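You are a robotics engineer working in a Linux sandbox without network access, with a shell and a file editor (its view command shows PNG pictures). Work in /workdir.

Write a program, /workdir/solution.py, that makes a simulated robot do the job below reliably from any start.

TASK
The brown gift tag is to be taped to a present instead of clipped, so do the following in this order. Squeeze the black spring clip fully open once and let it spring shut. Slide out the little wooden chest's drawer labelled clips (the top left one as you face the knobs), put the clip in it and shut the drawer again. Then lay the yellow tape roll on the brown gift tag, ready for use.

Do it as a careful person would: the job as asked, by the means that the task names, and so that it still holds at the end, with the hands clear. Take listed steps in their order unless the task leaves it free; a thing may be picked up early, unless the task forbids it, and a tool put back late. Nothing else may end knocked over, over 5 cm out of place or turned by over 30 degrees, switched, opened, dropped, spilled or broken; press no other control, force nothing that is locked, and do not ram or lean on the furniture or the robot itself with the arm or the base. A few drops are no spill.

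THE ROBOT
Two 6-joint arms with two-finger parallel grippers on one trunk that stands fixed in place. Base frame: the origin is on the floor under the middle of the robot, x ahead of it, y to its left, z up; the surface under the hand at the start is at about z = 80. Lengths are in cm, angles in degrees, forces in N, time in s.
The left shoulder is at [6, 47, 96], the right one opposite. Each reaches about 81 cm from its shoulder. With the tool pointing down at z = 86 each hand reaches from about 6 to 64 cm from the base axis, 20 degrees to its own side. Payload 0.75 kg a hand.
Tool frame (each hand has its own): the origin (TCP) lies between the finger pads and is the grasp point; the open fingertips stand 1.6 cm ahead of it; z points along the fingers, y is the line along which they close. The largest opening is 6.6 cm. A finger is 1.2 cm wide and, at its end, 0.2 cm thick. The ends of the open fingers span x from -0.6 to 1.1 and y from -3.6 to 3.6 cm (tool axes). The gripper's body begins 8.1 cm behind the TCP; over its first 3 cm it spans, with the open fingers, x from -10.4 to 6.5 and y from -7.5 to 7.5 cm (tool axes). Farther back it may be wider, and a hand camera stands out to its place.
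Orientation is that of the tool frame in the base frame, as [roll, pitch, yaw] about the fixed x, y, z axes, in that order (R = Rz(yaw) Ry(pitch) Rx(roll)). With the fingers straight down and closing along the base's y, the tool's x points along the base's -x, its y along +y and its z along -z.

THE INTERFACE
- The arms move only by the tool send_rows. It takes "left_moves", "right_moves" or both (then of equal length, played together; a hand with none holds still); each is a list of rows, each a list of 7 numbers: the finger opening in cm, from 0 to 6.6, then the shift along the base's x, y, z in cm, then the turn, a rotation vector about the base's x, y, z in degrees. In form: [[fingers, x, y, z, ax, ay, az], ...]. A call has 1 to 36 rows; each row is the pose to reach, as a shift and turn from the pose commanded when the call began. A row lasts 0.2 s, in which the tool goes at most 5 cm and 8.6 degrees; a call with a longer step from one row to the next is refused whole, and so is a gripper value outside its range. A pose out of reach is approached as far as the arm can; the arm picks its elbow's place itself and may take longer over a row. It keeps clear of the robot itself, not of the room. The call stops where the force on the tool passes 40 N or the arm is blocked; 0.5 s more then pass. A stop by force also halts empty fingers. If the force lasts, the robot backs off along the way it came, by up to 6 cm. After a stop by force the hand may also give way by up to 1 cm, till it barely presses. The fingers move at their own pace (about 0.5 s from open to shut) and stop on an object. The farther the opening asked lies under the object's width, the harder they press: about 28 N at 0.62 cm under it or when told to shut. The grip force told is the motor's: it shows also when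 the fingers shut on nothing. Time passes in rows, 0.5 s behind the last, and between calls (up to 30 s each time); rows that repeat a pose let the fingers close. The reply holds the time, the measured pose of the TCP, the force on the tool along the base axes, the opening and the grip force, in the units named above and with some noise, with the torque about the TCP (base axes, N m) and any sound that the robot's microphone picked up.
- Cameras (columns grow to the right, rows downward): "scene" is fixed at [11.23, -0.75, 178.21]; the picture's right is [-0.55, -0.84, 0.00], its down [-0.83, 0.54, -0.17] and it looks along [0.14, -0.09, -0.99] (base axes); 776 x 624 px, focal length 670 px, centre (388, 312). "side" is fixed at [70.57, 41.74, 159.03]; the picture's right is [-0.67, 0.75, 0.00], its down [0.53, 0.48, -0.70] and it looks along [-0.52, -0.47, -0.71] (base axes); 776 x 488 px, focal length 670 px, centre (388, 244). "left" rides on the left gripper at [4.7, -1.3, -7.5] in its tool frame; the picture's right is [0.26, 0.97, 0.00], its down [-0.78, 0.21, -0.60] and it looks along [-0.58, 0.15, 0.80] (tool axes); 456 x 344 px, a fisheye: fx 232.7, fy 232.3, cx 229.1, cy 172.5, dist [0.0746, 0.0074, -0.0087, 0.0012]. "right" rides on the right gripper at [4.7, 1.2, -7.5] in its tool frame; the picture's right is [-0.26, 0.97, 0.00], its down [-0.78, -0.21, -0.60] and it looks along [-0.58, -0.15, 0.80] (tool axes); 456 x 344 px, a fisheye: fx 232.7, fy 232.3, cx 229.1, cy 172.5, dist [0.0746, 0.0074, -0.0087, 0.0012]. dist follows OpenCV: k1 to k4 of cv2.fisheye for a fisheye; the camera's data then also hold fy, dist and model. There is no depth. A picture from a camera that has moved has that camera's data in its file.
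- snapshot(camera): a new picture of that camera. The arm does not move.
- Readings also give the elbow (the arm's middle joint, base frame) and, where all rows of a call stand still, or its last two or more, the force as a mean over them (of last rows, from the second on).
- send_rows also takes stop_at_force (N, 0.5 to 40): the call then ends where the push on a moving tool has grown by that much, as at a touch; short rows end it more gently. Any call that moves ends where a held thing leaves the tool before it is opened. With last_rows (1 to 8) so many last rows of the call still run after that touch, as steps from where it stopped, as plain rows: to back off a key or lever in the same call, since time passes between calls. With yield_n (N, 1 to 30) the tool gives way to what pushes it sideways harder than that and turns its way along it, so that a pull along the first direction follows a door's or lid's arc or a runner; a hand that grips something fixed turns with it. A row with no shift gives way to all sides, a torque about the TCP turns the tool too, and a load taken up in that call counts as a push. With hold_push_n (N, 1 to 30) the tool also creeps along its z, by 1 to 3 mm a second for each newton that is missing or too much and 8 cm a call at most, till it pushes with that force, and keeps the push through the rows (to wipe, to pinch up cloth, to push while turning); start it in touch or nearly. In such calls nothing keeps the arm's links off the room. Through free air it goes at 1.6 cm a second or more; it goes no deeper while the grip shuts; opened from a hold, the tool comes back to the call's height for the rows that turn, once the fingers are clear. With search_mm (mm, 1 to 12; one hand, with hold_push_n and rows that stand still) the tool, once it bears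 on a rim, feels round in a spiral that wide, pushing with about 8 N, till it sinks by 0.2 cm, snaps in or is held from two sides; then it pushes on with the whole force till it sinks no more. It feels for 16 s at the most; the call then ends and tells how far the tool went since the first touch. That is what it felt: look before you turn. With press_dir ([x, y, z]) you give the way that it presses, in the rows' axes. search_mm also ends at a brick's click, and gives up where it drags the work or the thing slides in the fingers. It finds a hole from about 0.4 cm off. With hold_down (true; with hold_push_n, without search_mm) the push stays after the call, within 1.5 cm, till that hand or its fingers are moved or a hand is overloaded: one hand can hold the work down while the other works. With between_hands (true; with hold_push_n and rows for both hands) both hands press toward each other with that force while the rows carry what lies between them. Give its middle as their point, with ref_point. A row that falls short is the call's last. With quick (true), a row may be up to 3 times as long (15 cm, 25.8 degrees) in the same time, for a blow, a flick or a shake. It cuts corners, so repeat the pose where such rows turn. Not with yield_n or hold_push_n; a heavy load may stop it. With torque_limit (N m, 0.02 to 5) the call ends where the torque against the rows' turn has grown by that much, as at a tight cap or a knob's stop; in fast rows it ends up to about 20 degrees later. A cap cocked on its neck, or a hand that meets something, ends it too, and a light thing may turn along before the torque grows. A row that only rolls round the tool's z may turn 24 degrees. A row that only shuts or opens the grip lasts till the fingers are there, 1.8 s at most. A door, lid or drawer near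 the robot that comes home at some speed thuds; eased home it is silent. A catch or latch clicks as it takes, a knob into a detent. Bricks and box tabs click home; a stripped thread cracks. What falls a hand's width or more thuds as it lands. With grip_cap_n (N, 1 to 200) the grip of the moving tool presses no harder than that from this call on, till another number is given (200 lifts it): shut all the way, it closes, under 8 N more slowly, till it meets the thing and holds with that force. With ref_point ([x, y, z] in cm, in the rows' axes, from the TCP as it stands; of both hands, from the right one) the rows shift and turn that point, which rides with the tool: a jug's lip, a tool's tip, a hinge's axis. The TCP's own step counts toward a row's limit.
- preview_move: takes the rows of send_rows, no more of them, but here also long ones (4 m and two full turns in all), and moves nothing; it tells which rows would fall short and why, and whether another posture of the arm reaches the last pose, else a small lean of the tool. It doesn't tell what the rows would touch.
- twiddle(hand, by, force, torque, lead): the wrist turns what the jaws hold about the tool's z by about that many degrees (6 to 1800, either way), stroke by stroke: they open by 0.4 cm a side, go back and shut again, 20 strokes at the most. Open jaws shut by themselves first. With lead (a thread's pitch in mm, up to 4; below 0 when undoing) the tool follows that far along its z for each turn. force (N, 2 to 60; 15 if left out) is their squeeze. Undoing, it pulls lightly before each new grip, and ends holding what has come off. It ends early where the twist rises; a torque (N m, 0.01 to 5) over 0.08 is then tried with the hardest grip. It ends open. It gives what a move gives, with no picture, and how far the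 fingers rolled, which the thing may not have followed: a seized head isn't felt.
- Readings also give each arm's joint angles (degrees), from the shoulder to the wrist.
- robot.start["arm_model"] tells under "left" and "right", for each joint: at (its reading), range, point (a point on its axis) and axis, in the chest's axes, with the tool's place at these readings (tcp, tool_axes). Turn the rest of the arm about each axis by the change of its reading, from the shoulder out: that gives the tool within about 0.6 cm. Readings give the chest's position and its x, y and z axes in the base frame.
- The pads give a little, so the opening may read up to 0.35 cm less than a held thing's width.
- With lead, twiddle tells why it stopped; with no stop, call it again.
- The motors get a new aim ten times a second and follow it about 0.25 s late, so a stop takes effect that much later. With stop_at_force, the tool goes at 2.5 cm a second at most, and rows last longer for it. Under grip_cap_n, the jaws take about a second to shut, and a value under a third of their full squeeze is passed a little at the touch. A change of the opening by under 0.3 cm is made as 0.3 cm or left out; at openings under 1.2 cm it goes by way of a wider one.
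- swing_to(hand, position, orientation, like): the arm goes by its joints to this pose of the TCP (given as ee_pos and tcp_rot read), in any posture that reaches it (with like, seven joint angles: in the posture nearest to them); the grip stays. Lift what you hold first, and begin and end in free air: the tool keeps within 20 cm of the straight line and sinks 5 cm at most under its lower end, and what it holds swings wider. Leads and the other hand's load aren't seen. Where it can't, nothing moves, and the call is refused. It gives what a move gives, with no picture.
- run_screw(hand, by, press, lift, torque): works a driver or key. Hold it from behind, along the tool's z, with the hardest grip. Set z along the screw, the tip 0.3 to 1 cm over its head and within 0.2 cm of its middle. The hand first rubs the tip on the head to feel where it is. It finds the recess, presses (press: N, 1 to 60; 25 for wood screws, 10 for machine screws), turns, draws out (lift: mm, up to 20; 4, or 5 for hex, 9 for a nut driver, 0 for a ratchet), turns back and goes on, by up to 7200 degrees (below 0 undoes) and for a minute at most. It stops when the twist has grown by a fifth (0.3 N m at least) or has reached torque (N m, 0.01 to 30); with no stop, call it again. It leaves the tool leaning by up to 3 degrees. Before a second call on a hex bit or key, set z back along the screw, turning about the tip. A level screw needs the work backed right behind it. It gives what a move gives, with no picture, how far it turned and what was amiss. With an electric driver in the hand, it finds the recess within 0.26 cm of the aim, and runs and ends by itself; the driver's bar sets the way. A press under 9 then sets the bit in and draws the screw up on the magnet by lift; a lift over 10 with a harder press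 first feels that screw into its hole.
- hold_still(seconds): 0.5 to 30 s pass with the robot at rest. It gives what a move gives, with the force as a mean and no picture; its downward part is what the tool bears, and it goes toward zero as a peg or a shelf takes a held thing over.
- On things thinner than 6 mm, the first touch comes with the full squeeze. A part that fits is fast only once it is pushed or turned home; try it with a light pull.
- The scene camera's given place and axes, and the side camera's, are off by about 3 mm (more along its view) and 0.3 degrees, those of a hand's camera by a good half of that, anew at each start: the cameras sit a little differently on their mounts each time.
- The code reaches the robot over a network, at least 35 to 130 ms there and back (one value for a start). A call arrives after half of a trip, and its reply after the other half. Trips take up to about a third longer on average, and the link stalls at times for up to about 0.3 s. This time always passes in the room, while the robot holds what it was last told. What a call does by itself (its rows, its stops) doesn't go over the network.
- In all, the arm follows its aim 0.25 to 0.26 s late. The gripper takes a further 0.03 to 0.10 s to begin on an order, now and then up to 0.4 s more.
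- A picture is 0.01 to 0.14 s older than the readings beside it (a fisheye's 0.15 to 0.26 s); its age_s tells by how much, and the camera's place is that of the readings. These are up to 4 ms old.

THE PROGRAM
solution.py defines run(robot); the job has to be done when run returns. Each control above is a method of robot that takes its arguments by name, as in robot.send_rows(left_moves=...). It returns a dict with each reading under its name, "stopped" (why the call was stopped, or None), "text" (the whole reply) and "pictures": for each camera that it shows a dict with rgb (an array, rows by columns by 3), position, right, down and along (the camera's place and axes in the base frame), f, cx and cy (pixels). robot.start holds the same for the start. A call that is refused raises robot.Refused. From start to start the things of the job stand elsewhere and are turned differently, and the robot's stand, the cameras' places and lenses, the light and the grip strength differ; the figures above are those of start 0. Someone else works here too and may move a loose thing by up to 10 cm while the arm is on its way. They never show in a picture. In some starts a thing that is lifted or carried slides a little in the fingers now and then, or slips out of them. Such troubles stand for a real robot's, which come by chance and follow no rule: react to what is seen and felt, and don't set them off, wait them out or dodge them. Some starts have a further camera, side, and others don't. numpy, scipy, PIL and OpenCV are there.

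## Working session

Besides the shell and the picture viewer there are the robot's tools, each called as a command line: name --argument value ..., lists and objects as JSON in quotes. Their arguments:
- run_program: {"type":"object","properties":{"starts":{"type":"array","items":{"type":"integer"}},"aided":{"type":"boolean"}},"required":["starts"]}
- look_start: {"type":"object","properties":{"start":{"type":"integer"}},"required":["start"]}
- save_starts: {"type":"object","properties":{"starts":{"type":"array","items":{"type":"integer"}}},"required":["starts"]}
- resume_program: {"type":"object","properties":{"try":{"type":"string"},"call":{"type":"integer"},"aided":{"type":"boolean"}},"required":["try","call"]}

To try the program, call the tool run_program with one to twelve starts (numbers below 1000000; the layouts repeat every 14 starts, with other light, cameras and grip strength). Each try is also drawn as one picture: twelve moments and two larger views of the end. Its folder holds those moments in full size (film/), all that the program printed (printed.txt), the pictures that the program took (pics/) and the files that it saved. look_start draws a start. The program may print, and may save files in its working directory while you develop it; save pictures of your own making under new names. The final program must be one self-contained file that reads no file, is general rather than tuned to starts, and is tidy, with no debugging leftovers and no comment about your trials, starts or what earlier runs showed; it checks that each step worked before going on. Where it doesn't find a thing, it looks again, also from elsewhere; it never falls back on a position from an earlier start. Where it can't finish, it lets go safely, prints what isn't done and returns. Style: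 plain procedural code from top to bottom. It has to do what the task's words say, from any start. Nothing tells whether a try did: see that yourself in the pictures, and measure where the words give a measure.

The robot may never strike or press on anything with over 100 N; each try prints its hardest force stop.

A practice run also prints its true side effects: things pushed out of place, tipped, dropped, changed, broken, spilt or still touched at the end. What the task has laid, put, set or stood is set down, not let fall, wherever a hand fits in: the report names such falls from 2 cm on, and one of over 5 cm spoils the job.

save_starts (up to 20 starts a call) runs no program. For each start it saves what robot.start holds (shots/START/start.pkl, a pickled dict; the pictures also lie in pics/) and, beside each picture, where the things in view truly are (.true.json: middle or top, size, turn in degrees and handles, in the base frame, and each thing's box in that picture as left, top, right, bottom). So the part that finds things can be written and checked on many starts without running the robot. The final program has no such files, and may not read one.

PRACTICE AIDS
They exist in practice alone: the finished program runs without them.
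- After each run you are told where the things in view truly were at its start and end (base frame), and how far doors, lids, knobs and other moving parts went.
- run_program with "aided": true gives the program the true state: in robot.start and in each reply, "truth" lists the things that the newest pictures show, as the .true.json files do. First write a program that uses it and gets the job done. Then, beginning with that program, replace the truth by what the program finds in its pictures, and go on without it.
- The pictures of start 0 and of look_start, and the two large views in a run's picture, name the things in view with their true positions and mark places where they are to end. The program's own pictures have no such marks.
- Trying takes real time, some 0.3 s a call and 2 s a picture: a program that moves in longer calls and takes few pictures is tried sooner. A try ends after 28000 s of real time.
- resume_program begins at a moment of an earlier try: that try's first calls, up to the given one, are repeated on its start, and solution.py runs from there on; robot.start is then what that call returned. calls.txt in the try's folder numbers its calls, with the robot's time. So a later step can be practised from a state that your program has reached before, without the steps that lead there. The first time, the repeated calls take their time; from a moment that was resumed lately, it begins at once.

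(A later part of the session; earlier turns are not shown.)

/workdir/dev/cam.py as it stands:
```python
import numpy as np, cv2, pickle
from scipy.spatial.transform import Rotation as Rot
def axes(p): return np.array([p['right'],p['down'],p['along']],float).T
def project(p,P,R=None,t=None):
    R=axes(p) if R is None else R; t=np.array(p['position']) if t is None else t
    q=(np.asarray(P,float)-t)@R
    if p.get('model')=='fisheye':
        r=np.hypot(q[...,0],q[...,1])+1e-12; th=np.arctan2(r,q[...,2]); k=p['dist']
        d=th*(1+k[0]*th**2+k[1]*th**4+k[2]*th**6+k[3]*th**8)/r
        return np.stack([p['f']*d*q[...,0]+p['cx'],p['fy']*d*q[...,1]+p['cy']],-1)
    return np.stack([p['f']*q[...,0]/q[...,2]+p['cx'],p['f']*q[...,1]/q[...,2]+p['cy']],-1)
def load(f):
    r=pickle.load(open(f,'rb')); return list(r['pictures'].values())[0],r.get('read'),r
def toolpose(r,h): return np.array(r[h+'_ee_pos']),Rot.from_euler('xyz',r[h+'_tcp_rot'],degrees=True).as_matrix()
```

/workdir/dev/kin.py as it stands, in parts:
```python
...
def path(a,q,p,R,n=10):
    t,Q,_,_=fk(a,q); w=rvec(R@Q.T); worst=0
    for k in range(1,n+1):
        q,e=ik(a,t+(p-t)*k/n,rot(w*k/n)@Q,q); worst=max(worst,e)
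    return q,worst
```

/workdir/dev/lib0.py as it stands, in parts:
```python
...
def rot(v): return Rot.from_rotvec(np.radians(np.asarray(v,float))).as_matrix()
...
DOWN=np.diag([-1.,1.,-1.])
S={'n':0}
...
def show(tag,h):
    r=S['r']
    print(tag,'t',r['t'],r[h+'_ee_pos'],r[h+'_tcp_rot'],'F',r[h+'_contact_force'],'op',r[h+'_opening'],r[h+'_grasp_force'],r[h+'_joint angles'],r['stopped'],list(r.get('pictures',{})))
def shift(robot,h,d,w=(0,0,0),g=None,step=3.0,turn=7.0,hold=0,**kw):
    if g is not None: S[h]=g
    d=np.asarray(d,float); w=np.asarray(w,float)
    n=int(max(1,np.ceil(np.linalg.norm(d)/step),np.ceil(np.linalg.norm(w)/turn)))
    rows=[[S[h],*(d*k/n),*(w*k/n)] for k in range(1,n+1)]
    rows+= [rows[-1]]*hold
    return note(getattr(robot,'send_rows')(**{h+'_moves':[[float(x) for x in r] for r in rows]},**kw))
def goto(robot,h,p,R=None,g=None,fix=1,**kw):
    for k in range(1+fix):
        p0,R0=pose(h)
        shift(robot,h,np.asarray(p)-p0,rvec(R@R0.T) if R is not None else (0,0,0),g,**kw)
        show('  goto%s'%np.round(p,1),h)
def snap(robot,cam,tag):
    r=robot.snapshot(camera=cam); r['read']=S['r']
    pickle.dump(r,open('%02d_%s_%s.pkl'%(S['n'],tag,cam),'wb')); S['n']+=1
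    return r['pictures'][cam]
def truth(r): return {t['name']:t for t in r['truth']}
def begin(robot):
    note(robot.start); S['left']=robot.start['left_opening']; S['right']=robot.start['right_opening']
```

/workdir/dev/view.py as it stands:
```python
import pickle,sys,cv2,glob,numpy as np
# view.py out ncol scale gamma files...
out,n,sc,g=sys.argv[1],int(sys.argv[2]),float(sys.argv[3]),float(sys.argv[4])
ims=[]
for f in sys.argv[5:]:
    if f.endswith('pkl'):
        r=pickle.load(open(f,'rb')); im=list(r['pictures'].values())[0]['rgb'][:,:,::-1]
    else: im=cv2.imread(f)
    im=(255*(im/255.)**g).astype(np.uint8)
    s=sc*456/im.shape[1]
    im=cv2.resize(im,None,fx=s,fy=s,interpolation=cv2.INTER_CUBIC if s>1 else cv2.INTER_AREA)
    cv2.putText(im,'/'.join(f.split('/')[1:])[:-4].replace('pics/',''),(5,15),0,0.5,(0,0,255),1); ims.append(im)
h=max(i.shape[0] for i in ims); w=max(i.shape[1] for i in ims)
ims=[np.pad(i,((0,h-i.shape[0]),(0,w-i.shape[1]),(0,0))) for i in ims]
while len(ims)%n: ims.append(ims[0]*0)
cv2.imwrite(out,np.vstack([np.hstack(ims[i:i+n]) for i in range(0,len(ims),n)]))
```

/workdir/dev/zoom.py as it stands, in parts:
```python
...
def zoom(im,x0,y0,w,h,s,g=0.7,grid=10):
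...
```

View /workdir/dev/v.png

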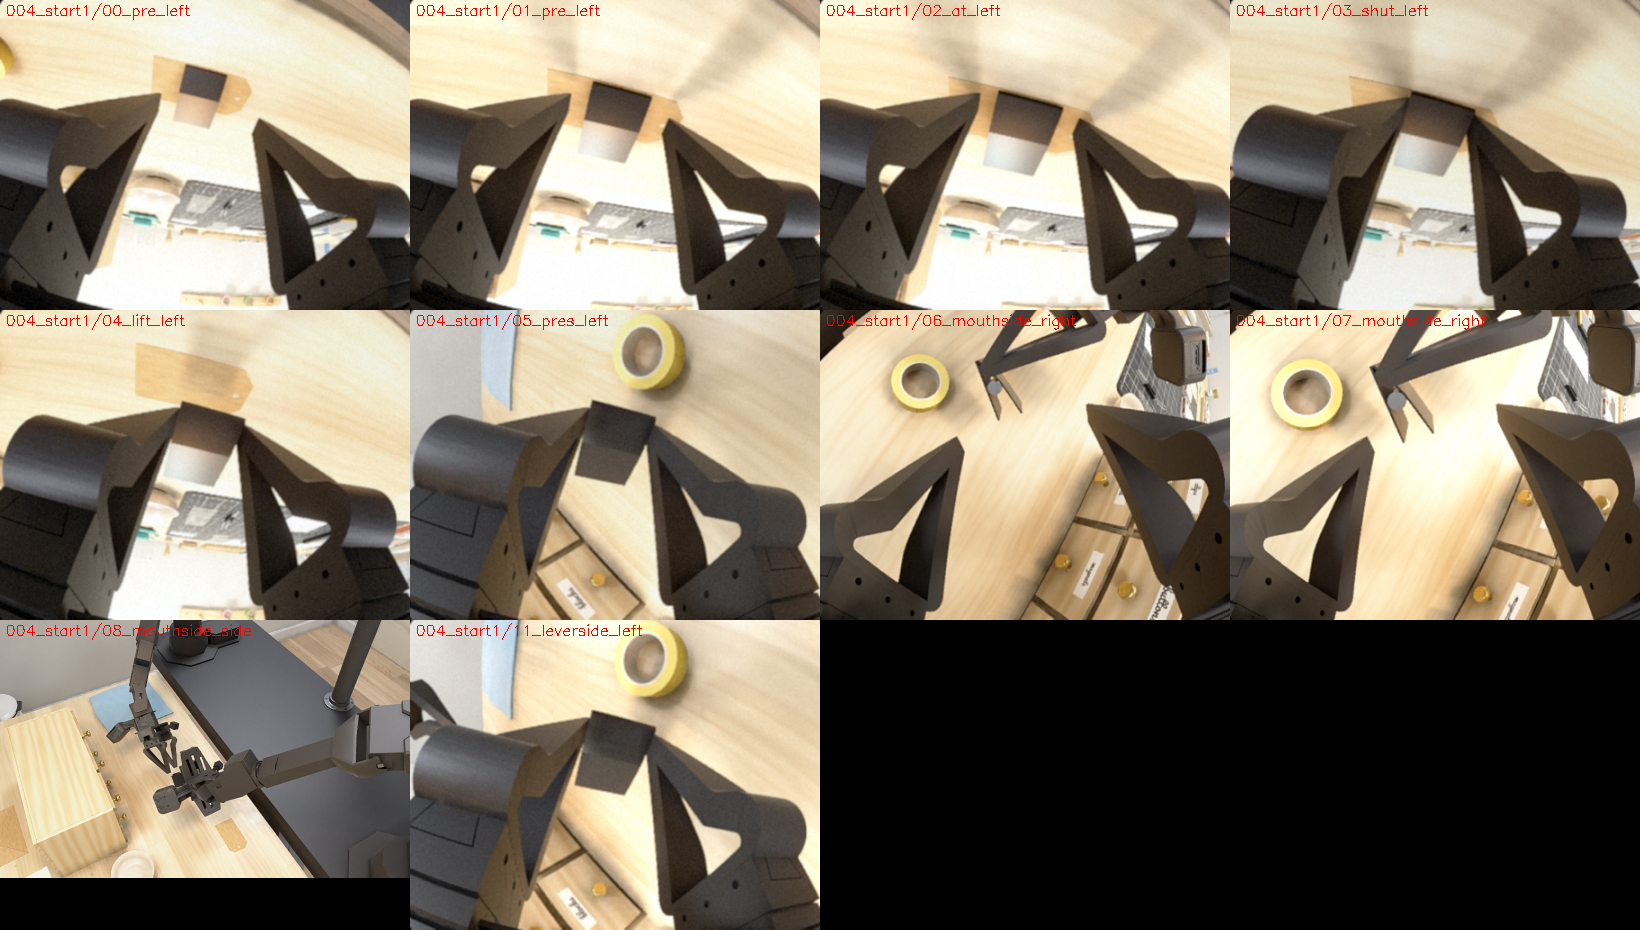

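```bash
cd /workdir; cat runs/004_start1/calls.txt | sed -n 17,26p | tr '\n' ';'; python3 - <<'E'
import sys; sys.path.insert(0,'dev')
from cam import *; from zoom import *
a=load('runs/004_start1/06_mouthside_right.pkl')[0]['rgb']; b=load('runs/004_start1/07_mouthside_right.pkl')[0]['rgb']
cv2.imwrite('dev/v.png',np.hstack([zoom(a,160,40,90,110,6),zoom(b,145,45,100,110,6)]))
E
```

```text
17 19.0 s send_rows;18 20.5 s send_rows;19 21.4 s send_rows;20 21.5 s snapshot;21 22.5 s send_rows;22 23.3 s send_rows;23 23.5 s snapshot;24 23.6 s snapshot;25 25.1 s send_rows;26 27.3 s send_rows;
```

View /workdir/dev/v.png

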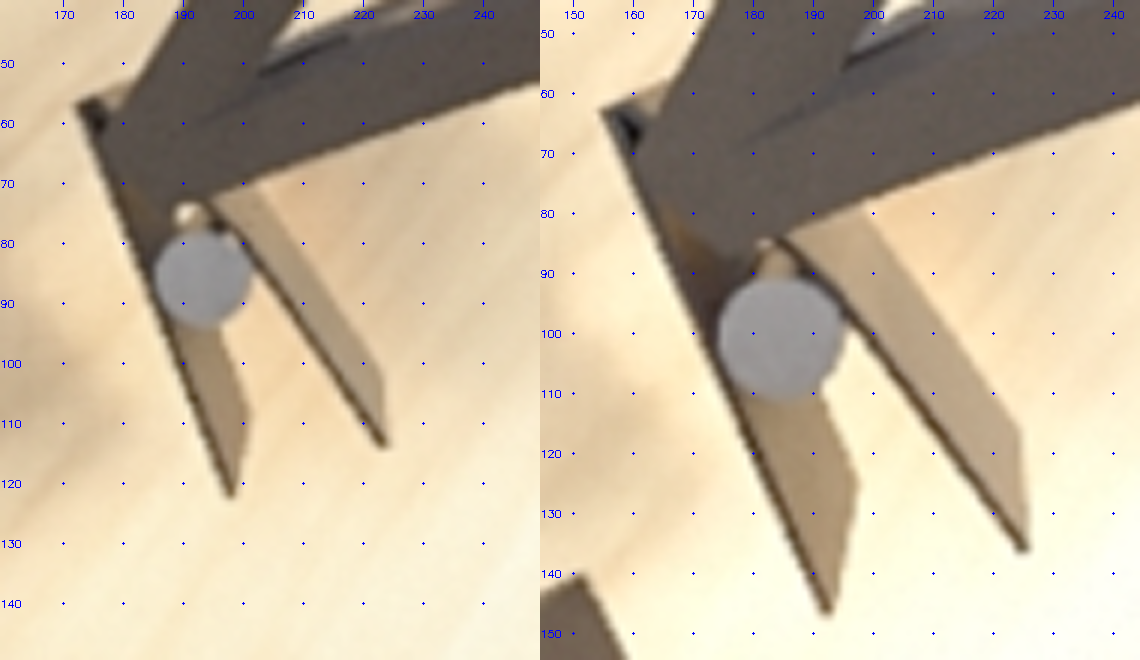

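```bash
cd /workdir; cat > dev/fit2.py <<'E'
import sys; sys.path.insert(0,'dev')
from cam import *
from scipy.optimize import least_squares
np.set_printoptions(precision=2,suppress=True)
M=np.array([[-2.2,-1.6,0.03],[2.4,-1.6,0.04],[2.4,1.6,0.08],[2.4,-1.6,1.85],[2.4,1.6,1.89],[0,-1.55,0.65]])
for f,U in (('06',[(172,56.5),(198,122),(201.5,108),(223.5,113.5),(223.3,102),(193,85.7)]),('07',[(155,63),(192.5,146.5),(197.5,125),(225,136),(224,116),(184.5,100.7)])):
    p,rd,r=load(f'runs/004_start1/{f}_mouthside_right.pkl'); t,R=toolpose(rd,'right')
    C0=np.array([[-1,0,0],[0,0,1],[0,1,0.]])
    def res(x):
        C=Rot.from_rotvec(np.radians(x[:3])).as_matrix()@C0
        return (project(p,(M@C.T+x[3:])@R.T+t)-U).ravel()
    s=least_squares(res,[0,0,0,2,0,5]); print(s.x,s.fun, 'origin base',R@s.x[3:]+t, t)
    C=Rot.from_rotvec(np.radians(s.x[:3])).as_matrix()@C0
    print(repr(R@C))
E
python3 dev/fit2.py
```

```text
[ 3.26 -3.97 -2.71  1.27 -2.71  8.62] [-0.22  0.   -0.19 -0.07  0.18  0.51 -0.27  0.2  -0.13 -0.53  0.63 -0.12] origin base [32.22  2.73 82.59] [34.47 -2.   90.06]
array([[ 0.93,  0.04,  0.37],
       [-0.31,  0.65,  0.69],
       [-0.21, -0.76,  0.61]])
[ 3.65 -3.57 -3.7   1.52 -2.51  4.72] [-0.27  0.04 -0.22  0.16  0.08  0.02 -0.23 -0.15 -0.01 -0.01  0.64 -0.07] origin base [32.15  2.84 82.76] [34.59  0.63 87.24]
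array([[ 0.93,  0.03,  0.37],
       [-0.31,  0.65,  0.7 ],
       [-0.22, -0.76,  0.61]])
```

```bash
cd /workdir; python3 - <<'E'
import sys; sys.path.insert(0,'dev')
from cam import *; from zoom import *
ims=[]
for f in ('05_pres_left','07_mouthside_right'):
    p,rd,r=load(f'runs/004_start1/{f}.pkl')
    im=cv2.resize(p['rgb'][:,:,::-1],None,fx=1.6,fy=1.6)
    a=np.linspace(0,6.28,30)
    P=[np.c_[28.4+2.4*np.cos(a),1+2.4*np.sin(a),0*a+81.5],[[49.5,y,z] for y in(5.8,-5,-15.8) for z in(91.2,83.3)]]
    for u in project(p,np.vstack(P)): cv2.circle(im,tuple(np.round((u+.5)*1.6).astype(int)),2,(0,0,255),-1)
    ims.append(im)
    print([t for t in r['truth'] if 'clip' in t['name'] and 'drawer' not in t['name']])
cv2.imwrite('dev/v.png',np.hstack(ims))
E
```

```text
[{'name': 'spring clip jaw', 'centre': [33.4, 3.9, 85.1], 'moves': 'turns', 'axis': [0.02, 0.69, -0.72], 'pivot': [33.1, 3.6, 84.8], 'now': -0.0, 'shut_open': [0.0, 28.0]}, {'name': 'spring clip', 'centre': [33.1, 3.5, 84.8], 'size': [3.2, 4.6, 1.1], 'yaw': -92.0, 'tilt': 51, 'foot_top_z': [82.6, 87.0]}]
[{'name': 'spring clip jaw', 'centre': [33.5, 3.8, 85.2], 'moves': 'turns', 'axis': [0.02, 0.69, -0.73], 'pivot': [33.2, 3.5, 84.9], 'now': -0.0, 'shut_open': [0.0, 28.0]}, {'name': 'spring clip', 'centre': [33.2, 3.4, 84.8], 'size': [3.2, 4.6, 1.1], 'yaw': -92.0, 'tilt': 51, 'foot_top_z': [82.7, 87.0]}]
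```

View /workdir/dev/v.png

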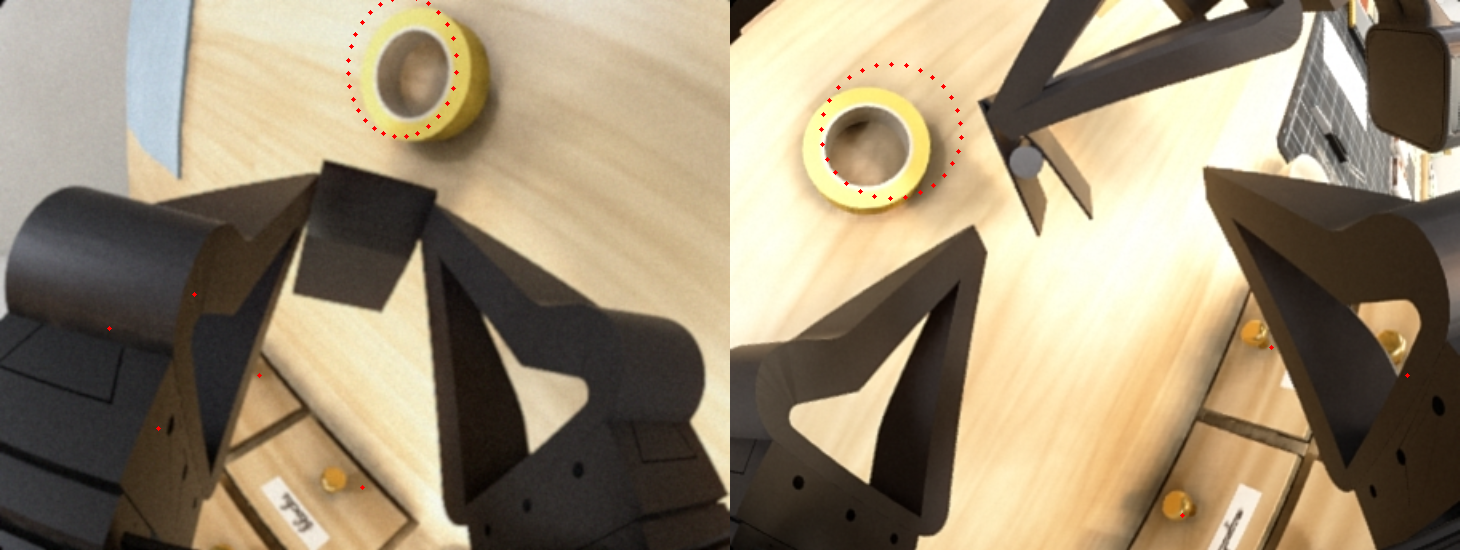

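```bash
cd /workdir; cat > dev/e3.py <<'E'
def jaw(tag):
    T=truth(S['r']); print(tag,'jaw',T['spring clip jaw']['now'],T['spring clip']['centre'],T['spring clip']['tilt'],'R',S['r']['right_opening'],S['r']['right_grasp_force'],S['r']['right_contact_force'],'L',S['r']['left_opening'],S['r']['left_grasp_force'],S['r']['stopped'])
def run(robot):
    begin(robot); S['left']=0
    o=np.array([32.15,2.84,82.76]); C=np.array([[ 0.93,  0.03,  0.37],[-0.31,  0.65,  0.7 ],[-0.22, -0.76,  0.61]])
    C=Rot.from_matrix(C).as_matrix()
    u,v,n=C.T
    RR=np.array([-u,n,v]).T
    G=o+2.25*u-1.0*v+0.7*n
    goto(robot,'right',G-4*v,RR,g=4.5)
    snap(robot,'right','near')
    goto(robot,'right',G,RR,step=1.5)
    snap(robot,'right','in')
    for f in (3,6,10,15,20,200):
        shift(robot,'right',[0,0,0],g=0,hold=6,grip_cap_n=f); jaw(f)
    snap(robot,'right','sq');snap(robot,'left','sq')
    shift(robot,'right',[0,0,0],g=4.5,hold=3); jaw('open')
    snap(robot,'right','open');snap(robot,'left','open')
E
cat dev/lib0.py dev/e3.py > solution.py
```

```text
(no output)
```

resume_program --try "004_start1" --call 22 --aided true

```text
start 1: the program ran to its end; ended at 44 s after 17 calls; force stops 1, the hardest at 46 N; side effects: spring clip is still touched; spring clip jaw is still touched; picture: runs/005_start1/film.png
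truly, at the start (base frame, cm): spring clip jaw middle [29.1, 21.0, 81.2], turned to -0.0 degrees (shut 0.0, open 28.0); clips drawer middle [56.6, 5.8, 90.9], slid to 0.0 (shut 0.0, open 10.5); spring clip middle [29.1, 21.0, 80.6], turned -90.0 degrees; yellow paper tape roll middle [28.4, 1.0, 80.7], turned -114.0 degrees; kraft gift tag middle [29.0, 21.0, 80.0], turned -90.0 degrees; wiping cloth middle [34.3, -32.7, 80.3], its own corners [[23.6, -23.0, 80.4], [24.4, -42.7, 80.3], [44.3, -42.0, 80.3], [43.5, -22.3, 80.4]], 100% lying open; scrap dish middle [52.5, 18.5, 81.5], turned -90.0 degrees; buttons drawer middle [56.6, -5.0, 90.9], slid to 0.0 (shut 0.0, open 10.5); blocks drawer middle [56.6, 5.8, 83.0], slid to 0.0 (shut 0.0, open 10.5)
truly, at the end (base frame, cm): spring clip jaw middle [33.5, 3.6, 84.8], turned to 0.1 degrees (shut 0.0, open 28.0); clips drawer middle [56.6, 5.8, 90.9], slid to 0.0 (shut 0.0, open 10.5); spring clip middle [33.2, 3.3, 84.5], turned -90.0 degrees; yellow paper tape roll middle [28.4, 1.0, 80.7], turned -114.0 degrees; kraft gift tag middle [29.3, 20.4, 80.0], turned -91.0 degrees; blocks drawer middle [56.6, 5.8, 83.0], slid to 0.0 (shut 0.0, open 10.5); magnets drawer middle [56.6, -5.0, 83.0], slid to 0.0 (shut 0.0, open 10.5); buttons drawer middle [56.6, -5.0, 90.9], slid to 0.0 (shut 0.0, open 10.5); scrap dish middle [52.5, 18.5, 81.5], turned -90.0 degrees; little drawer chest middle [59.0, -5.0, 88.2], turned -90.0 degrees; masks drawer middle [56.6, -15.8, 83.0], slid to 0.0 (shut 0.0, open 10.5); thread drawer middle [56.6, -15.8, 90.9], slid to 0.0 (shut 0.0, open 10.5); wiping cloth middle [34.3, -32.7, 80.3], its own corners [[23.6, -23.0, 80.4], [24.4, -42.7, 80.3], [44.3, -42.0, 80.3], [43.5,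 -22.3, 80.4]], 100% lying open; woodgrain stamp middle [62.0, 28.2, 80.4], turned -87.0 degrees; bent tweezers middle [57.7, 33.3, 81.0], turned 7.0 degrees; tweezers leg middle [57.3, 33.9, 80.7], turned to -0.0 degrees (shut 0.0, open 4.0)
truly, parts that move: spring clip jaw turns from 0 (shut) to 28 (open) degrees: -0 at the start, -0 to 28 on the way, 0.1 at the end; clips drawer slides from 0 (shut) to 105 (open) mm: 0 at the start, 0 to 0 on the way, 0 at the end; buttons drawer slides from 0 (shut) to 105 (open) mm: 0 at the start, 0 to 0 on the way, 0 at the end; blocks drawer slides from 0 (shut) to 105 (open) mm: 0 at the start, 0 to 0 on the way, 0 at the end; tweezers leg turns from 0 (shut) to 4 (open) degrees: -0 at the start, -0 to -0 on the way, -0 at the end; magnets drawer slides from 0 (shut) to 105 (open) mm: 0 at the start, 0 to 0 on the way, 0 at the end; masks drawer slides from 0 (shut) to 105 (open) mm: 0 at the start, 0 to 0 on the way, 0 at the end; thread drawer slides from 0 (shut) to 105 (open) mm: 0 at the start, 0 to 0 on the way, 0 at the end
  goto[34.3 -0.6 86.5] t 24.2 [34.58, -0.39, 85.86] [141.2, -12.9, 162.4] F [8.4, 6.9, -1.0] op 4.49 0.1 [50.2, 29.5, 0.0, 97.8, 53.5, 29.7, 29.9] None []
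  goto[34.3 -0.6 86.5] t 25.0 [34.13, -0.78, 85.57] [142.3, -12.7, 161.9] F [9.8, 11.3, -7.1] op 4.49 0.0 [50.5, 29.0, 0.0, 98.8, 52.0, 29.4, 31.5] None []
  goto[34.5  2.  83.5] t 26.4 [34.21, 1.81, 84.98] [140.6, -12.3, 162.0] F [-7.0, -11.2, 4.9] op 4.49 0.1 [52.5, 32.4, 0.0, 94.6, 53.1, 27.4, 32.1] None []
  goto[34.5  2.  83.5] t 27.5 [34.44, 2.02, 83.44] [141.0, -12.5, 161.5] F [-8.8, -11.0, 5.5] op 4.49 0.0 [52.5, 34.6, 0.0, 93.9, 54.7, 26.5, 30.6] None []
3 jaw 0.1 [33.1, 3.2, 84.6] 55 R 1.85 3.0 [0.1, -2.1, 4.6] L 3.17 10.1 None
6 jaw 0.1 [33.1, 3.2, 84.6] 55 R 1.85 3.4 [-0.8, -0.7, 4.3] L 3.17 9.8 None
10 jaw 21.8 [33.2, 3.2, 84.6] 50 R 0.99 7.6 [-3.1, -3.7, 2.8] L 3.14 9.5 None
15 jaw 28.0 [33.0, 3.2, 84.5] 49 R 0.76 14.8 [-5.0, -6.6, 2.4] L 3.14 10.0 None
20 jaw 28.0 [33.1, 3.2, 84.5] 49 R 0.76 19.4 [-2.4, -3.6, 2.4] L 3.14 10.6 None
200 jaw 28.0 [33.0, 3.2, 84.5] 49 R 0.73 32.7 [1.1, -0.2, 2.6] L 3.14 9.5 None
open jaw 0.2 [33.2, 3.3, 84.5] 55 R 4.52 0.0 [-1.5, -1.2, 1.8] L 3.17 10.8 None
```

```bash
cd /workdir; python3 dev/view.py dev/v.png 3 0.9 0.8 runs/005_start1/0*.pkl; cat > dev/e4.py <<'E'
def dr(tag):
    T=truth(S['r']); print(tag,T['clips drawer']['now'],T.get('little drawer chest',{}).get('centre'),T.get('inside of the clips drawer'))
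def run(robot):
    begin(robot)
    K=np.array([49.5,5.8,91.2])
    R=rot([0,-45,0])@DOWN@rot([0,0,5.6])
    goto(robot,'left',K+[-14,0,8],R,g=6.6)
    snap(robot,'left','far')
    goto(robot,'left',K+[-6,0,3],R)
    snap(robot,'left','mid')
    goto(robot,'left',K+[-3,0,1.5],R)
    snap(robot,'left','near')
    goto(robot,'left',K+[-0.4,0,0.4],R,g=4,step=1)
    snap(robot,'left','at')
    shift(robot,'left',[0,0,0],g=0,hold=6,grip_cap_n=20); show('shut','left')
    snap(robot,'left','shut')
    for i in range(5):
        shift(robot,'left',[-2,0,0],step=0.7); show('pull','left'); dr('pull')
    snap(robot,'left','out')
    shift(robot,'left',[0,0,0],g=5,hold=3); dr('rel')
    goto(robot,'left',K+[-14,0,6],R,g=6.6,fix=0)
    snap(robot,'left','back')
    goto(robot,'left',K+[-3,0,12],rot([0,0,-40])@rot([0,-15,0])@DOWN)
    snap(robot,'left','over')
    goto(robot,'left',[25,30,112],DOWN,fix=0)
    snap(robot,'scene','open');snap(robot,'side','open'); dr('end')
E
cat dev/lib0.py dev/e4.py > solution.py
```

```text
(no output)
```

View /workdir/dev/v.png

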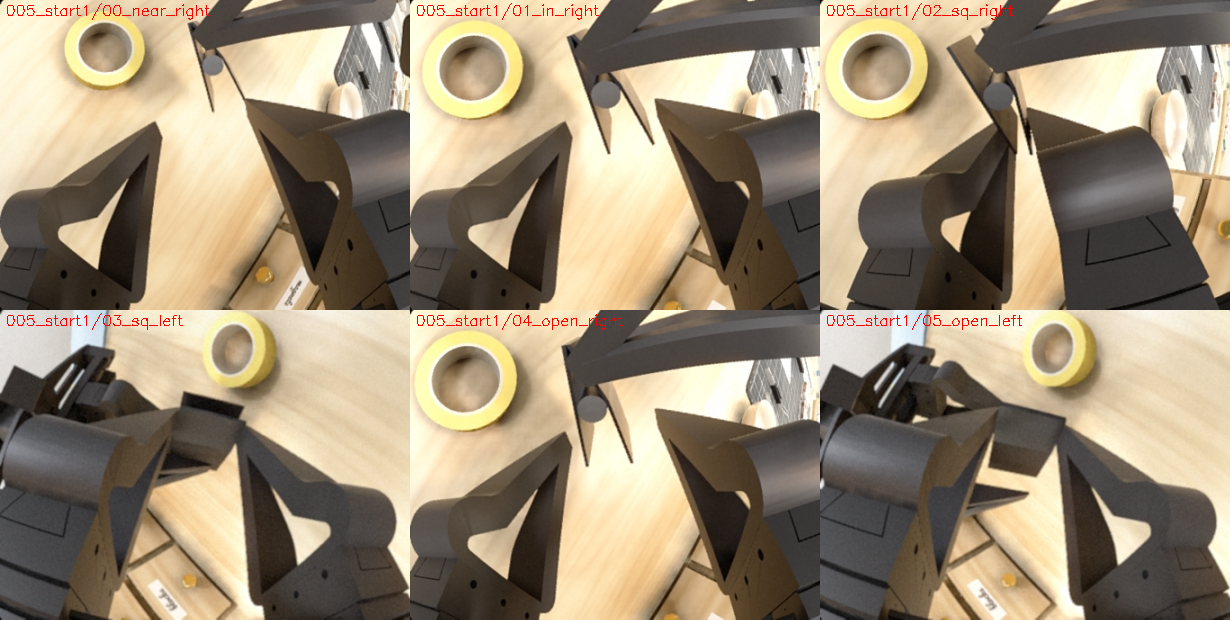

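run_program --starts '[1]' --aided true

```text
start 1: the program ran to its end; ended at 29 s after 29 calls; force stops 0; side effects: none; picture: runs/006_start1/film.png
truly, at the start (base frame, cm): spring clip jaw middle [29.1, 21.0, 81.2], turned to -0.0 degrees (shut 0.0, open 28.0); clips drawer middle [56.6, 5.8, 90.9], slid to 0.0 (shut 0.0, open 10.5); spring clip middle [29.1, 21.0, 80.6], turned -90.0 degrees; yellow paper tape roll middle [28.4, 1.0, 80.7], turned -114.0 degrees; kraft gift tag middle [29.0, 21.0, 80.0], turned -90.0 degrees; wiping cloth middle [34.3, -32.7, 80.3], its own corners [[23.6, -23.0, 80.4], [24.4, -42.7, 80.3], [44.3, -42.0, 80.3], [43.5, -22.3, 80.4]], 100% lying open; scrap dish middle [52.5, 18.5, 81.5], turned -90.0 degrees; buttons drawer middle [56.6, -5.0, 90.9], slid to 0.0 (shut 0.0, open 10.5); blocks drawer middle [56.6, 5.8, 83.0], slid to 0.0 (shut 0.0, open 10.5)
truly, at the end (base frame, cm): spring clip jaw middle [29.1, 21.0, 81.2], turned to -0.0 degrees (shut 0.0, open 28.0); clips drawer middle [47.1, 5.8, 90.9], slid to 9.5 (shut 0.0, open 10.5); spring clip middle [29.1, 21.0, 80.6], turned -90.0 degrees; inside of the clips drawer top [49.1, 5.8, 89.1], turned -90.0 degrees; yellow paper tape roll middle [28.4, 1.0, 80.7], turned -114.0 degrees; kraft gift tag middle [29.0, 21.0, 80.0], turned -90.0 degrees; wiping cloth middle [34.3, -32.7, 80.3], its own corners [[23.6, -23.0, 80.4], [24.4, -42.7, 80.3], [44.3, -42.0, 80.3], [43.5, -22.3, 80.4]], 100% lying open; scrap dish middle [52.5, 18.5, 81.5], turned -90.0 degrees; bent tweezers middle [57.7, 33.3, 81.0], turned 7.0 degrees
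truly, parts that move: spring clip jaw turns from 0 (shut) to 28 (open) degrees: -0 at the start, -0 to -0 on the way, -0 at the end; clips drawer slides from 0 (shut) to 105 (open) mm: 0 at the start, 0 to 95 on the way, 95 at the end; buttons drawer slides from 0 (shut) to 105 (open) mm: 0 at the start, 0 to 0 on the way, 0 at the end; blocks drawer slides from 0 (shut) to 105 (open) mm: 0 at the start, 0 to 0 on the way, 0 at the end; magnets drawer slides from 0 (shut) to 105 (open) mm: 0 at the start, 0 to 0 on the way, 0 at the end; thread drawer slides from 0 (shut) to 105 (open) mm: 0 at the start, 0 to 0 on the way, 0 at the end; masks drawer slides from 0 (shut) to 105 (open) mm: 0 at the start, 0 to 0 on the way, 0 at the end; tweezers leg turns from 0 (shut) to 4 (open) degrees: -0 at the start, -0 to -0 on the way, -0 at the end
, 32.7, 0.0, 79.2, -48.9, 51.7, 77.6] None []
  goto[49.1  5.8 91.6] t 8.8 [48.95, 5.86, 91.6] [174.4, 44.7, 172.0] F [-13.8, 16.6, 0.0] op 3.99 0.0 [55.0, 35.8, 0.0, 75.9, -48.7, 50.3, 75.6] None []
  goto[49.1  5.8 91.6] t 9.6 [49.13, 5.85, 91.55] [174.3, 44.7, 171.9] F [-11.7, 16.2, 0.2] op 3.99 0.2 [54.8, 36.0, 0.0, 75.6, -48.7, 50.2, 75.3] None []
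shut t 12.6 [49.18, 5.68, 91.57] [174.7, 44.8, 172.2] F [-4.5, 4.0, 3.2] op 1.49 19.9 [54.8, 36.3, 0.0, 75.1, -48.5, 50.2, 75.3] None []
pull t 14.4 [48.02, 5.68, 91.45] [174.1, 45.3, 171.8] F [11.4, -13.8, 3.4] op 1.32 19.5 [56.1, 35.1, 0.0, 77.8, -50.4, 50.3, 78.1] None []
pull 1.31 [59.0, -5.0, 88.2] None
pull t 15.7 [45.91, 5.7, 91.45] [174.2, 45.3, 171.8] F [11.2, -14.5, 3.6] op 1.32 19.0 [58.2, 33.0, 0.0, 81.6, -51.6, 50.6, 81.3] None []
pull 3.43 [59.0, -5.0, 88.2] None
pull t 16.9 [43.94, 5.68, 91.45] [174.1, 45.2, 171.8] F [11.0, -15.1, 2.1] op 1.32 19.5 [60.2, 31.2, 0.0, 84.7, -52.5, 51.3, 84.1] None []
pull 5.39 [59.0, -5.0, 88.2] {'name': 'inside of the clips drawer', 'top': [53.2, 5.8, 89.1], 'size': [8.9, 12.4], 'yaw': -90.0}
pull t 18.2 [41.86, 5.66, 91.43] [174.0, 45.2, 171.7] F [9.4, -13.7, 2.0] op 1.32 19.6 [62.4, 29.6, 0.0, 87.6, -53.2, 52.2, 86.9] None []
pull 7.46 [59.0, -5.0, 88.2] {'name': 'inside of the clips drawer', 'top': [51.1, 5.8, 89.1], 'size': [8.9, 12.4], 'yaw': -90.0}
pull t 19.4 [39.86, 5.67, 91.43] [174.0, 45.3, 171.7] F [8.0, -14.2, 1.3] op 1.32 19.7 [64.6, 28.0, 0.0, 90.4, -53.8, 53.1, 89.5] None []
pull 9.47 [59.0, -5.0, 88.2] {'name': 'inside of the clips drawer', 'top': [49.1, 5.8, 89.1], 'size': [8.9, 12.4], 'yaw': -90.0}
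rel 9.5 [59.0, -5.0, 88.2] {'name': 'inside of the clips drawer', 'top': [49.1, 5.8, 89.1], 'size': [8.9, 12.4], 'yaw': -90.0}
  goto[35.5  5.8 97.2] t 22.4 [35.47, 5.85, 95.92] [172.3, 43.9, 170.5] F [1.1, 1.4, -9.5] op 6.6 0.1 [69.5, 21.6, 0.0, 90.9, -49.2, 61.1, 85.6] None []
  goto[ 46.5   5.8 103.2] t 24.6 [46.33, 5.61, 104.81] [-178.0, 15.6, 142.1] F [-20.5, 20.8, -12.2] op 6.6 0.0 [45.8, 39.5, 0.0, 33.7, -0.1, 91.1, 7.5] None []
  goto[ 46.5   5.8 103.2] t 25.6 [46.65, 5.7, 102.8] [-179.5, 14.4, 140.0] F [11.3, -12.6, 8.0] op 6.6 0.2 [45.8, 39.9, 0.0, 36.7, -0.9, 89.1, 5.6] None []
  goto[ 25  30 112] t 28.8 [25.35, 29.59, 112.72] [179.5, 0.8, 179.2] F [7.8, -8.7, 7.1] op 6.6 0.0 [42.7, -17.6, 0.0, 95.5, -0.9, 101.9, 41.7] None []
end 9.5 None {'name': 'inside of the clips drawer', 'top': [49.1, 5.8, 89.1], 'size': [8.9, 12.4], 'yaw': -90.0}
```

```bash
cd /workdir; python3 dev/view.py dev/v.png 4 0.9 0.9 runs/006_start1/0[0-7]*.pkl; python3 - <<'E'
import sys; sys.path.insert(0,'dev')
from cam import *; from zoom import *
a=load('runs/006_start1/08_open_scene.pkl')[0]; b=load('runs/006_start1/09_open_side.pkl')[0]
z=[]
for p in(a,b):
    u=project(p,[47,5.8,92]).astype(int); x0=max(0,u[0]-100); y0=max(0,min(u[1]-80,p['rgb'].shape[0]-160)); z.append(zoom(p['rgb'],x0,y0,200,160,4,1.0,20))
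v=cv2.imread('dev/v.png'); z=np.hstack(z)
cv2.imwrite('dev/v.png',np.vstack([v,np.pad(z,((0,0),(0,v.shape[1]-z.shape[1]),(0,0)))]))
E
```

```text
(no output)
```

View /workdir/dev/v.png

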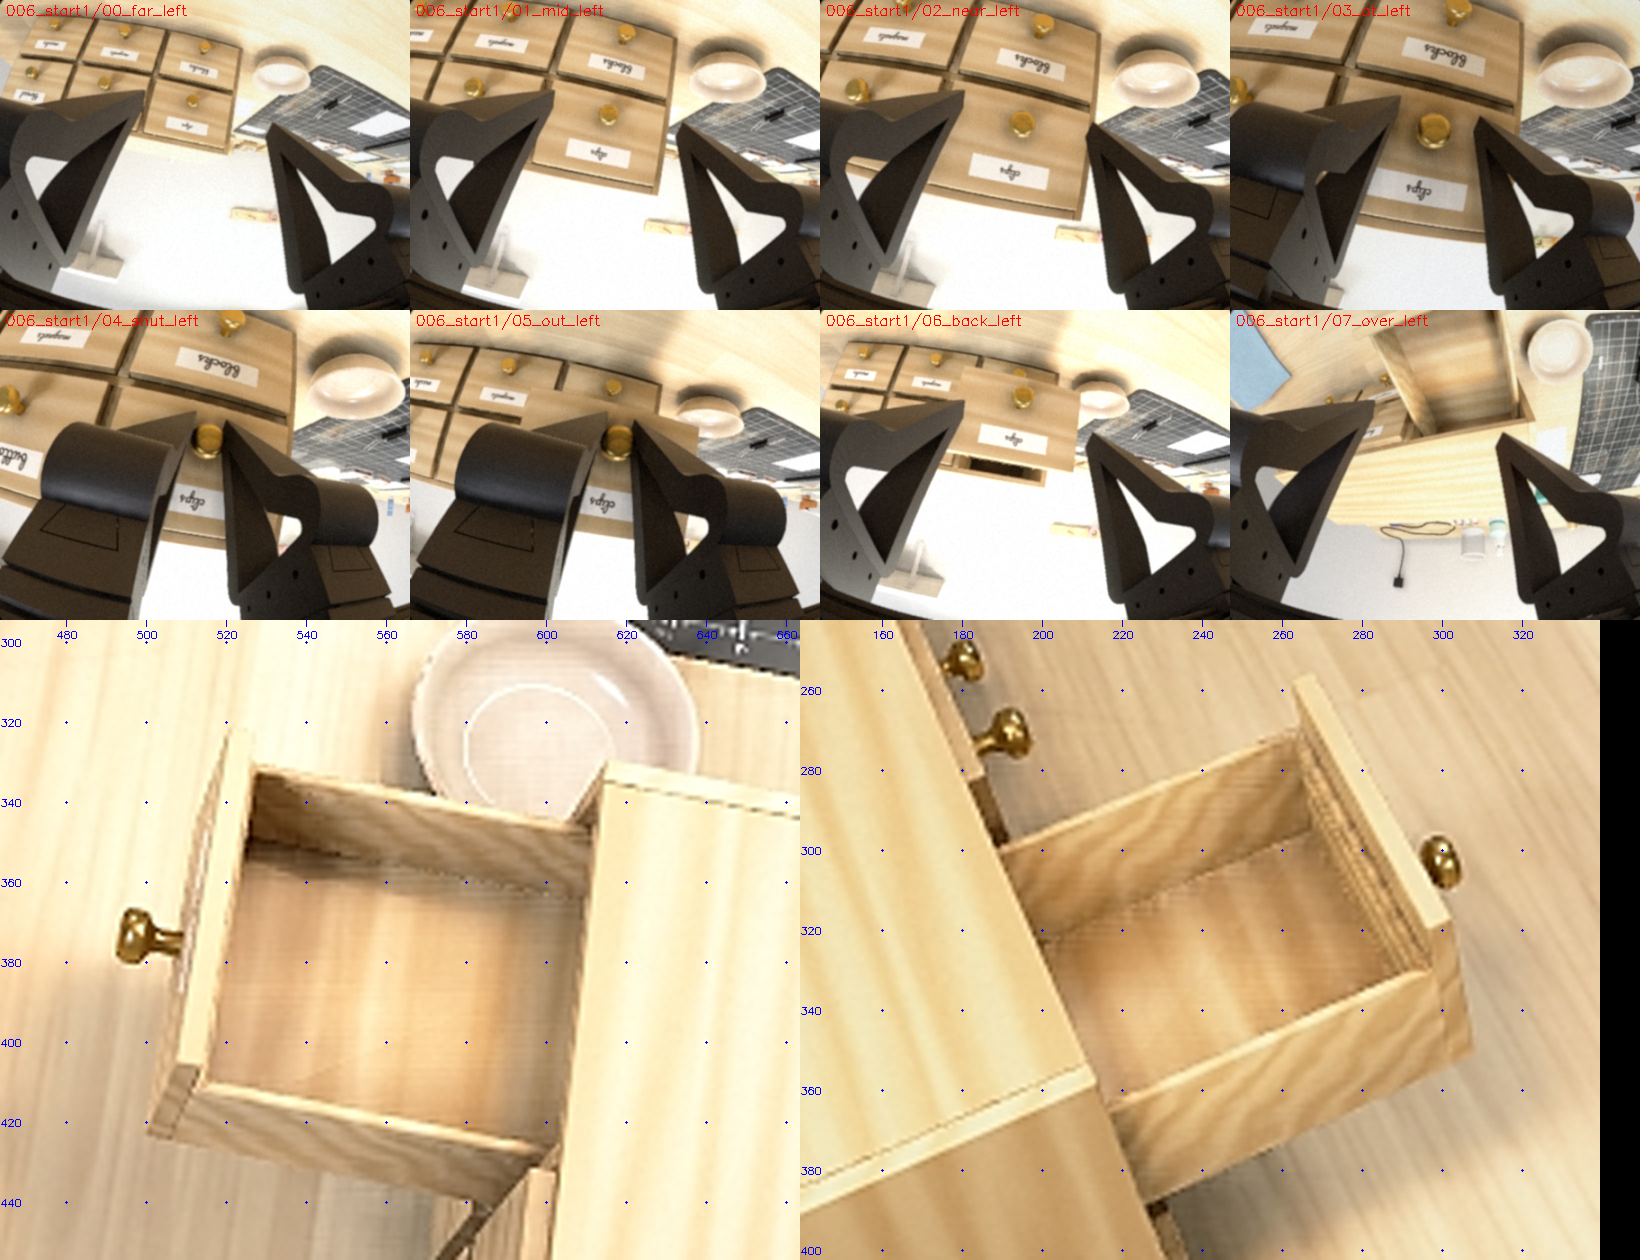

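```bash
cd /workdir; cat > dev/fit3.py <<'E'
import sys; sys.path.insert(0,'dev')
from cam import *; from zoom import *
from scipy.optimize import least_squares
np.set_printoptions(precision=2,suppress=True)
a=load('runs/006_start1/08_open_scene.pkl')[0]; b=load('runs/006_start1/09_open_side.pkl')[0]
A=lambda x,y:(480+(x-67)/4,300+(y-643)/4); B=lambda x,y:(160+(x-882)/4,260+(y-690)/4)
pairs={'front top +y outer':((229,729),(1451,918)),'front top +y inner':((251,733),(1430,928)),'front top -y outer':((178,1062),(1312,673)),'front top -y inner':((203,1066),(1293,680)),
'wall -y':((203,1088),(1298,730)),'wall +y':((253,768),(1428,972)),'chest corner':((605,760),(1097,1085)),'knob':((131,935),(1441,862))}
for n,(u,v) in pairs.items():
    s=least_squares(lambda x:np.r_[project(a,x)-A(*u),project(b,x)-B(*v)],[45,5,92]); print(n,s.x,np.abs(s.fun).max().round(1))
s=least_squares(lambda x:project(b,[x[0],1.35,x[1]])-B(1312,830),[45,89]); print('floor',s.x)
s=least_squares(lambda x:project(a,[x[0],10.25,x[1]])-A(243,850),[45,89]); print('floor',s.x)
s=least_squares(lambda x:project(b,[x[0],10.9,x[1]])-B(1475,1055),[45,89]); print('front bottom',s.x)
p=load('runs/006_start1/02_near_left.pkl')[0]; q=load('runs/004_start1/06_mouthside_right.pkl')[0]
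cv2.imwrite('dev/v.png',zoom(p['rgb'],20,0,310,260,4,0.9,20))
E
python3 dev/fit3.py
```

```text
front top +y outer [41.1  10.1  94.61] 0.1
front top +y inner [41.72 10.11 94.59] 0.1
front top -y outer [41.13  0.3  94.66] 0.1
front top -y inner [41.76  0.31 94.71] 0.2
wall -y [42.01  0.4  92.59] 0.5
wall +y [42.04 10.   92.48] 0.6
chest corner [51.28 10.91 95.32] 0.1
knob [39.66  5.2  90.2 ] 0.3
floor [42.41 88.97]
floor [42.81 85.55]
front bottom [41.31 88.83]
```

View /workdir/dev/v.png

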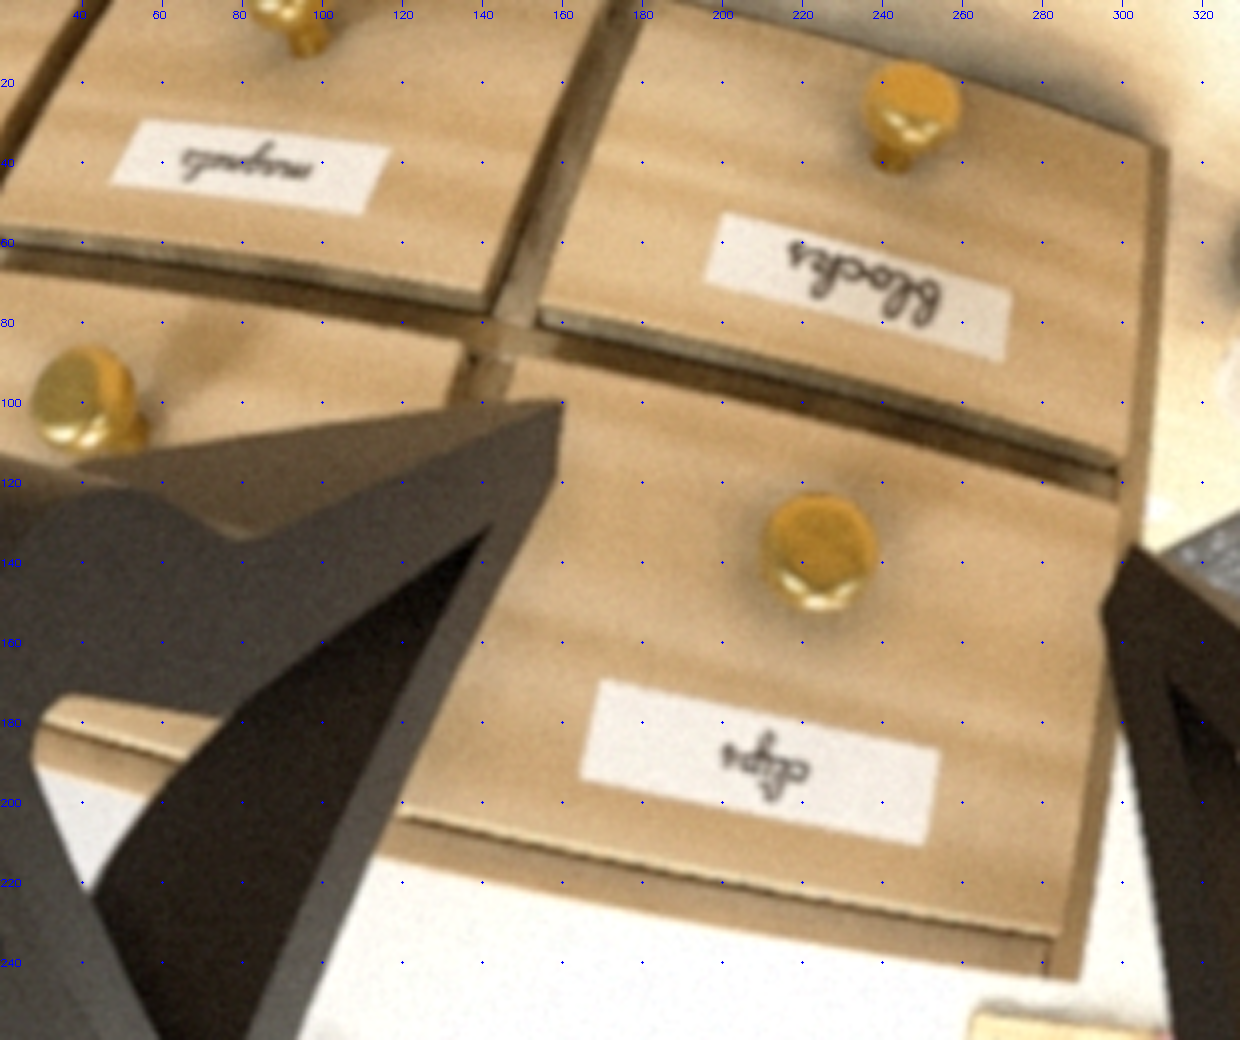

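```bash
cd /workdir; cat > dev/fit4.py <<'E'
import sys; sys.path.insert(0,'dev')
from cam import *; from zoom import *
from scipy.optimize import least_squares
np.set_printoptions(precision=2,suppress=True)
p,rd,_=load('runs/006_start1/02_near_left.pkl')
U=lambda x,y:(20+x/4-0.5,y/4-0.5)
K=np.array([49.5,5.8,91.2])
def pts(s):
    fx,lw,l0,l1,fw,f0,f1,kx=s; L=[]
    for (dy,dz),c in {(0,0):[(601,677),(941,749),(923,847),(579,779)],(0,-7.9):[(723,211),(1014,291),(1004,364),(703,283)],(-10.8,-7.9):[(141,118),(392,147),(361,216),(109,184)]}.items():
        for (y,z),u in zip([(-lw,l0),(lw,l0),(lw,l1),(-lw,l1)],c): L.append(([fx,dy+y,dz+z],U(*u)))
    L+=[([fx,fw,f1],U(1060,935)),([fx,fw,f0],U(1119,506)),([fx,fw,f1-7.9],U(1120,459)),([fx,fw,f0-7.9],U(1150,147)),([fx,-fw,f1-7.9],U(538,305)),([fx,-fw,f0],U(513,358)),([fx,fw-10.8,f0],U(467,343)),([fx,fw-10.8,f1-7.9],U(484,293))]
    L+=[([kx,0,0],U(819,552)),([kx,0,-7.9],U(912,105)),([kx,-10.8,0],U(85,400)),([2,5.7,5.3],U(1080,982))]
    return L
def res(x):
    L=pts(x[6:]); return (project(p,np.array([l[0] for l in L])+K,Rot.from_rotvec(np.radians(x[:3])).as_matrix()@axes(p),p['position']+x[3:6])-np.array([l[1] for l in L])).ravel()
r=least_squares(res,np.r_[np.zeros(6),1.35,2.3,2,3.4,4.9,-2.5,4.5,0]); print(r.x[:6],r.x[6:],np.std(r.fun),np.abs(r.fun).max())
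t,R=toolpose(rd,'left'); y=r.x; D=Rot.from_rotvec(np.radians(y[:3])).as_matrix()
print('tcp err',p['position']+y[3:6]+D@(t-p['position'])-t, 'rot err in tool',R.T@y[:3])
# the fingers, seen from the other hand
q,rd,_=load('runs/004_start1/06_mouthside_right.pkl')
p=load('runs/006_start1/00_far_left.pkl')[0]
b,rb,_=load('runs/003_start1/09_knob_side.pkl'); u=project(b,rb['left_ee_pos']).astype(int)
cv2.imwrite('dev/v.png',np.hstack([zoom(p['rgb'],0,80,456,264,2,0.55,20)[:500],np.pad(zoom(b['rgb'],u[0]-70,u[1]-100,150,125,4,0.55,20),((0,0),(0,0),(0,0)))]))
E
python3 dev/fit4.py
```

```text
[-3.88 -0.76  4.86 -0.14 -0.55  0.37] [ 1.55  2.53  2.09  3.55  4.96 -2.43  4.55  0.17] 0.4482234296428139 1.5996314731885377
tcp err [-0.21  0.07  0.41] rot err in tool [-0.75 -0.71 -6.18]
```

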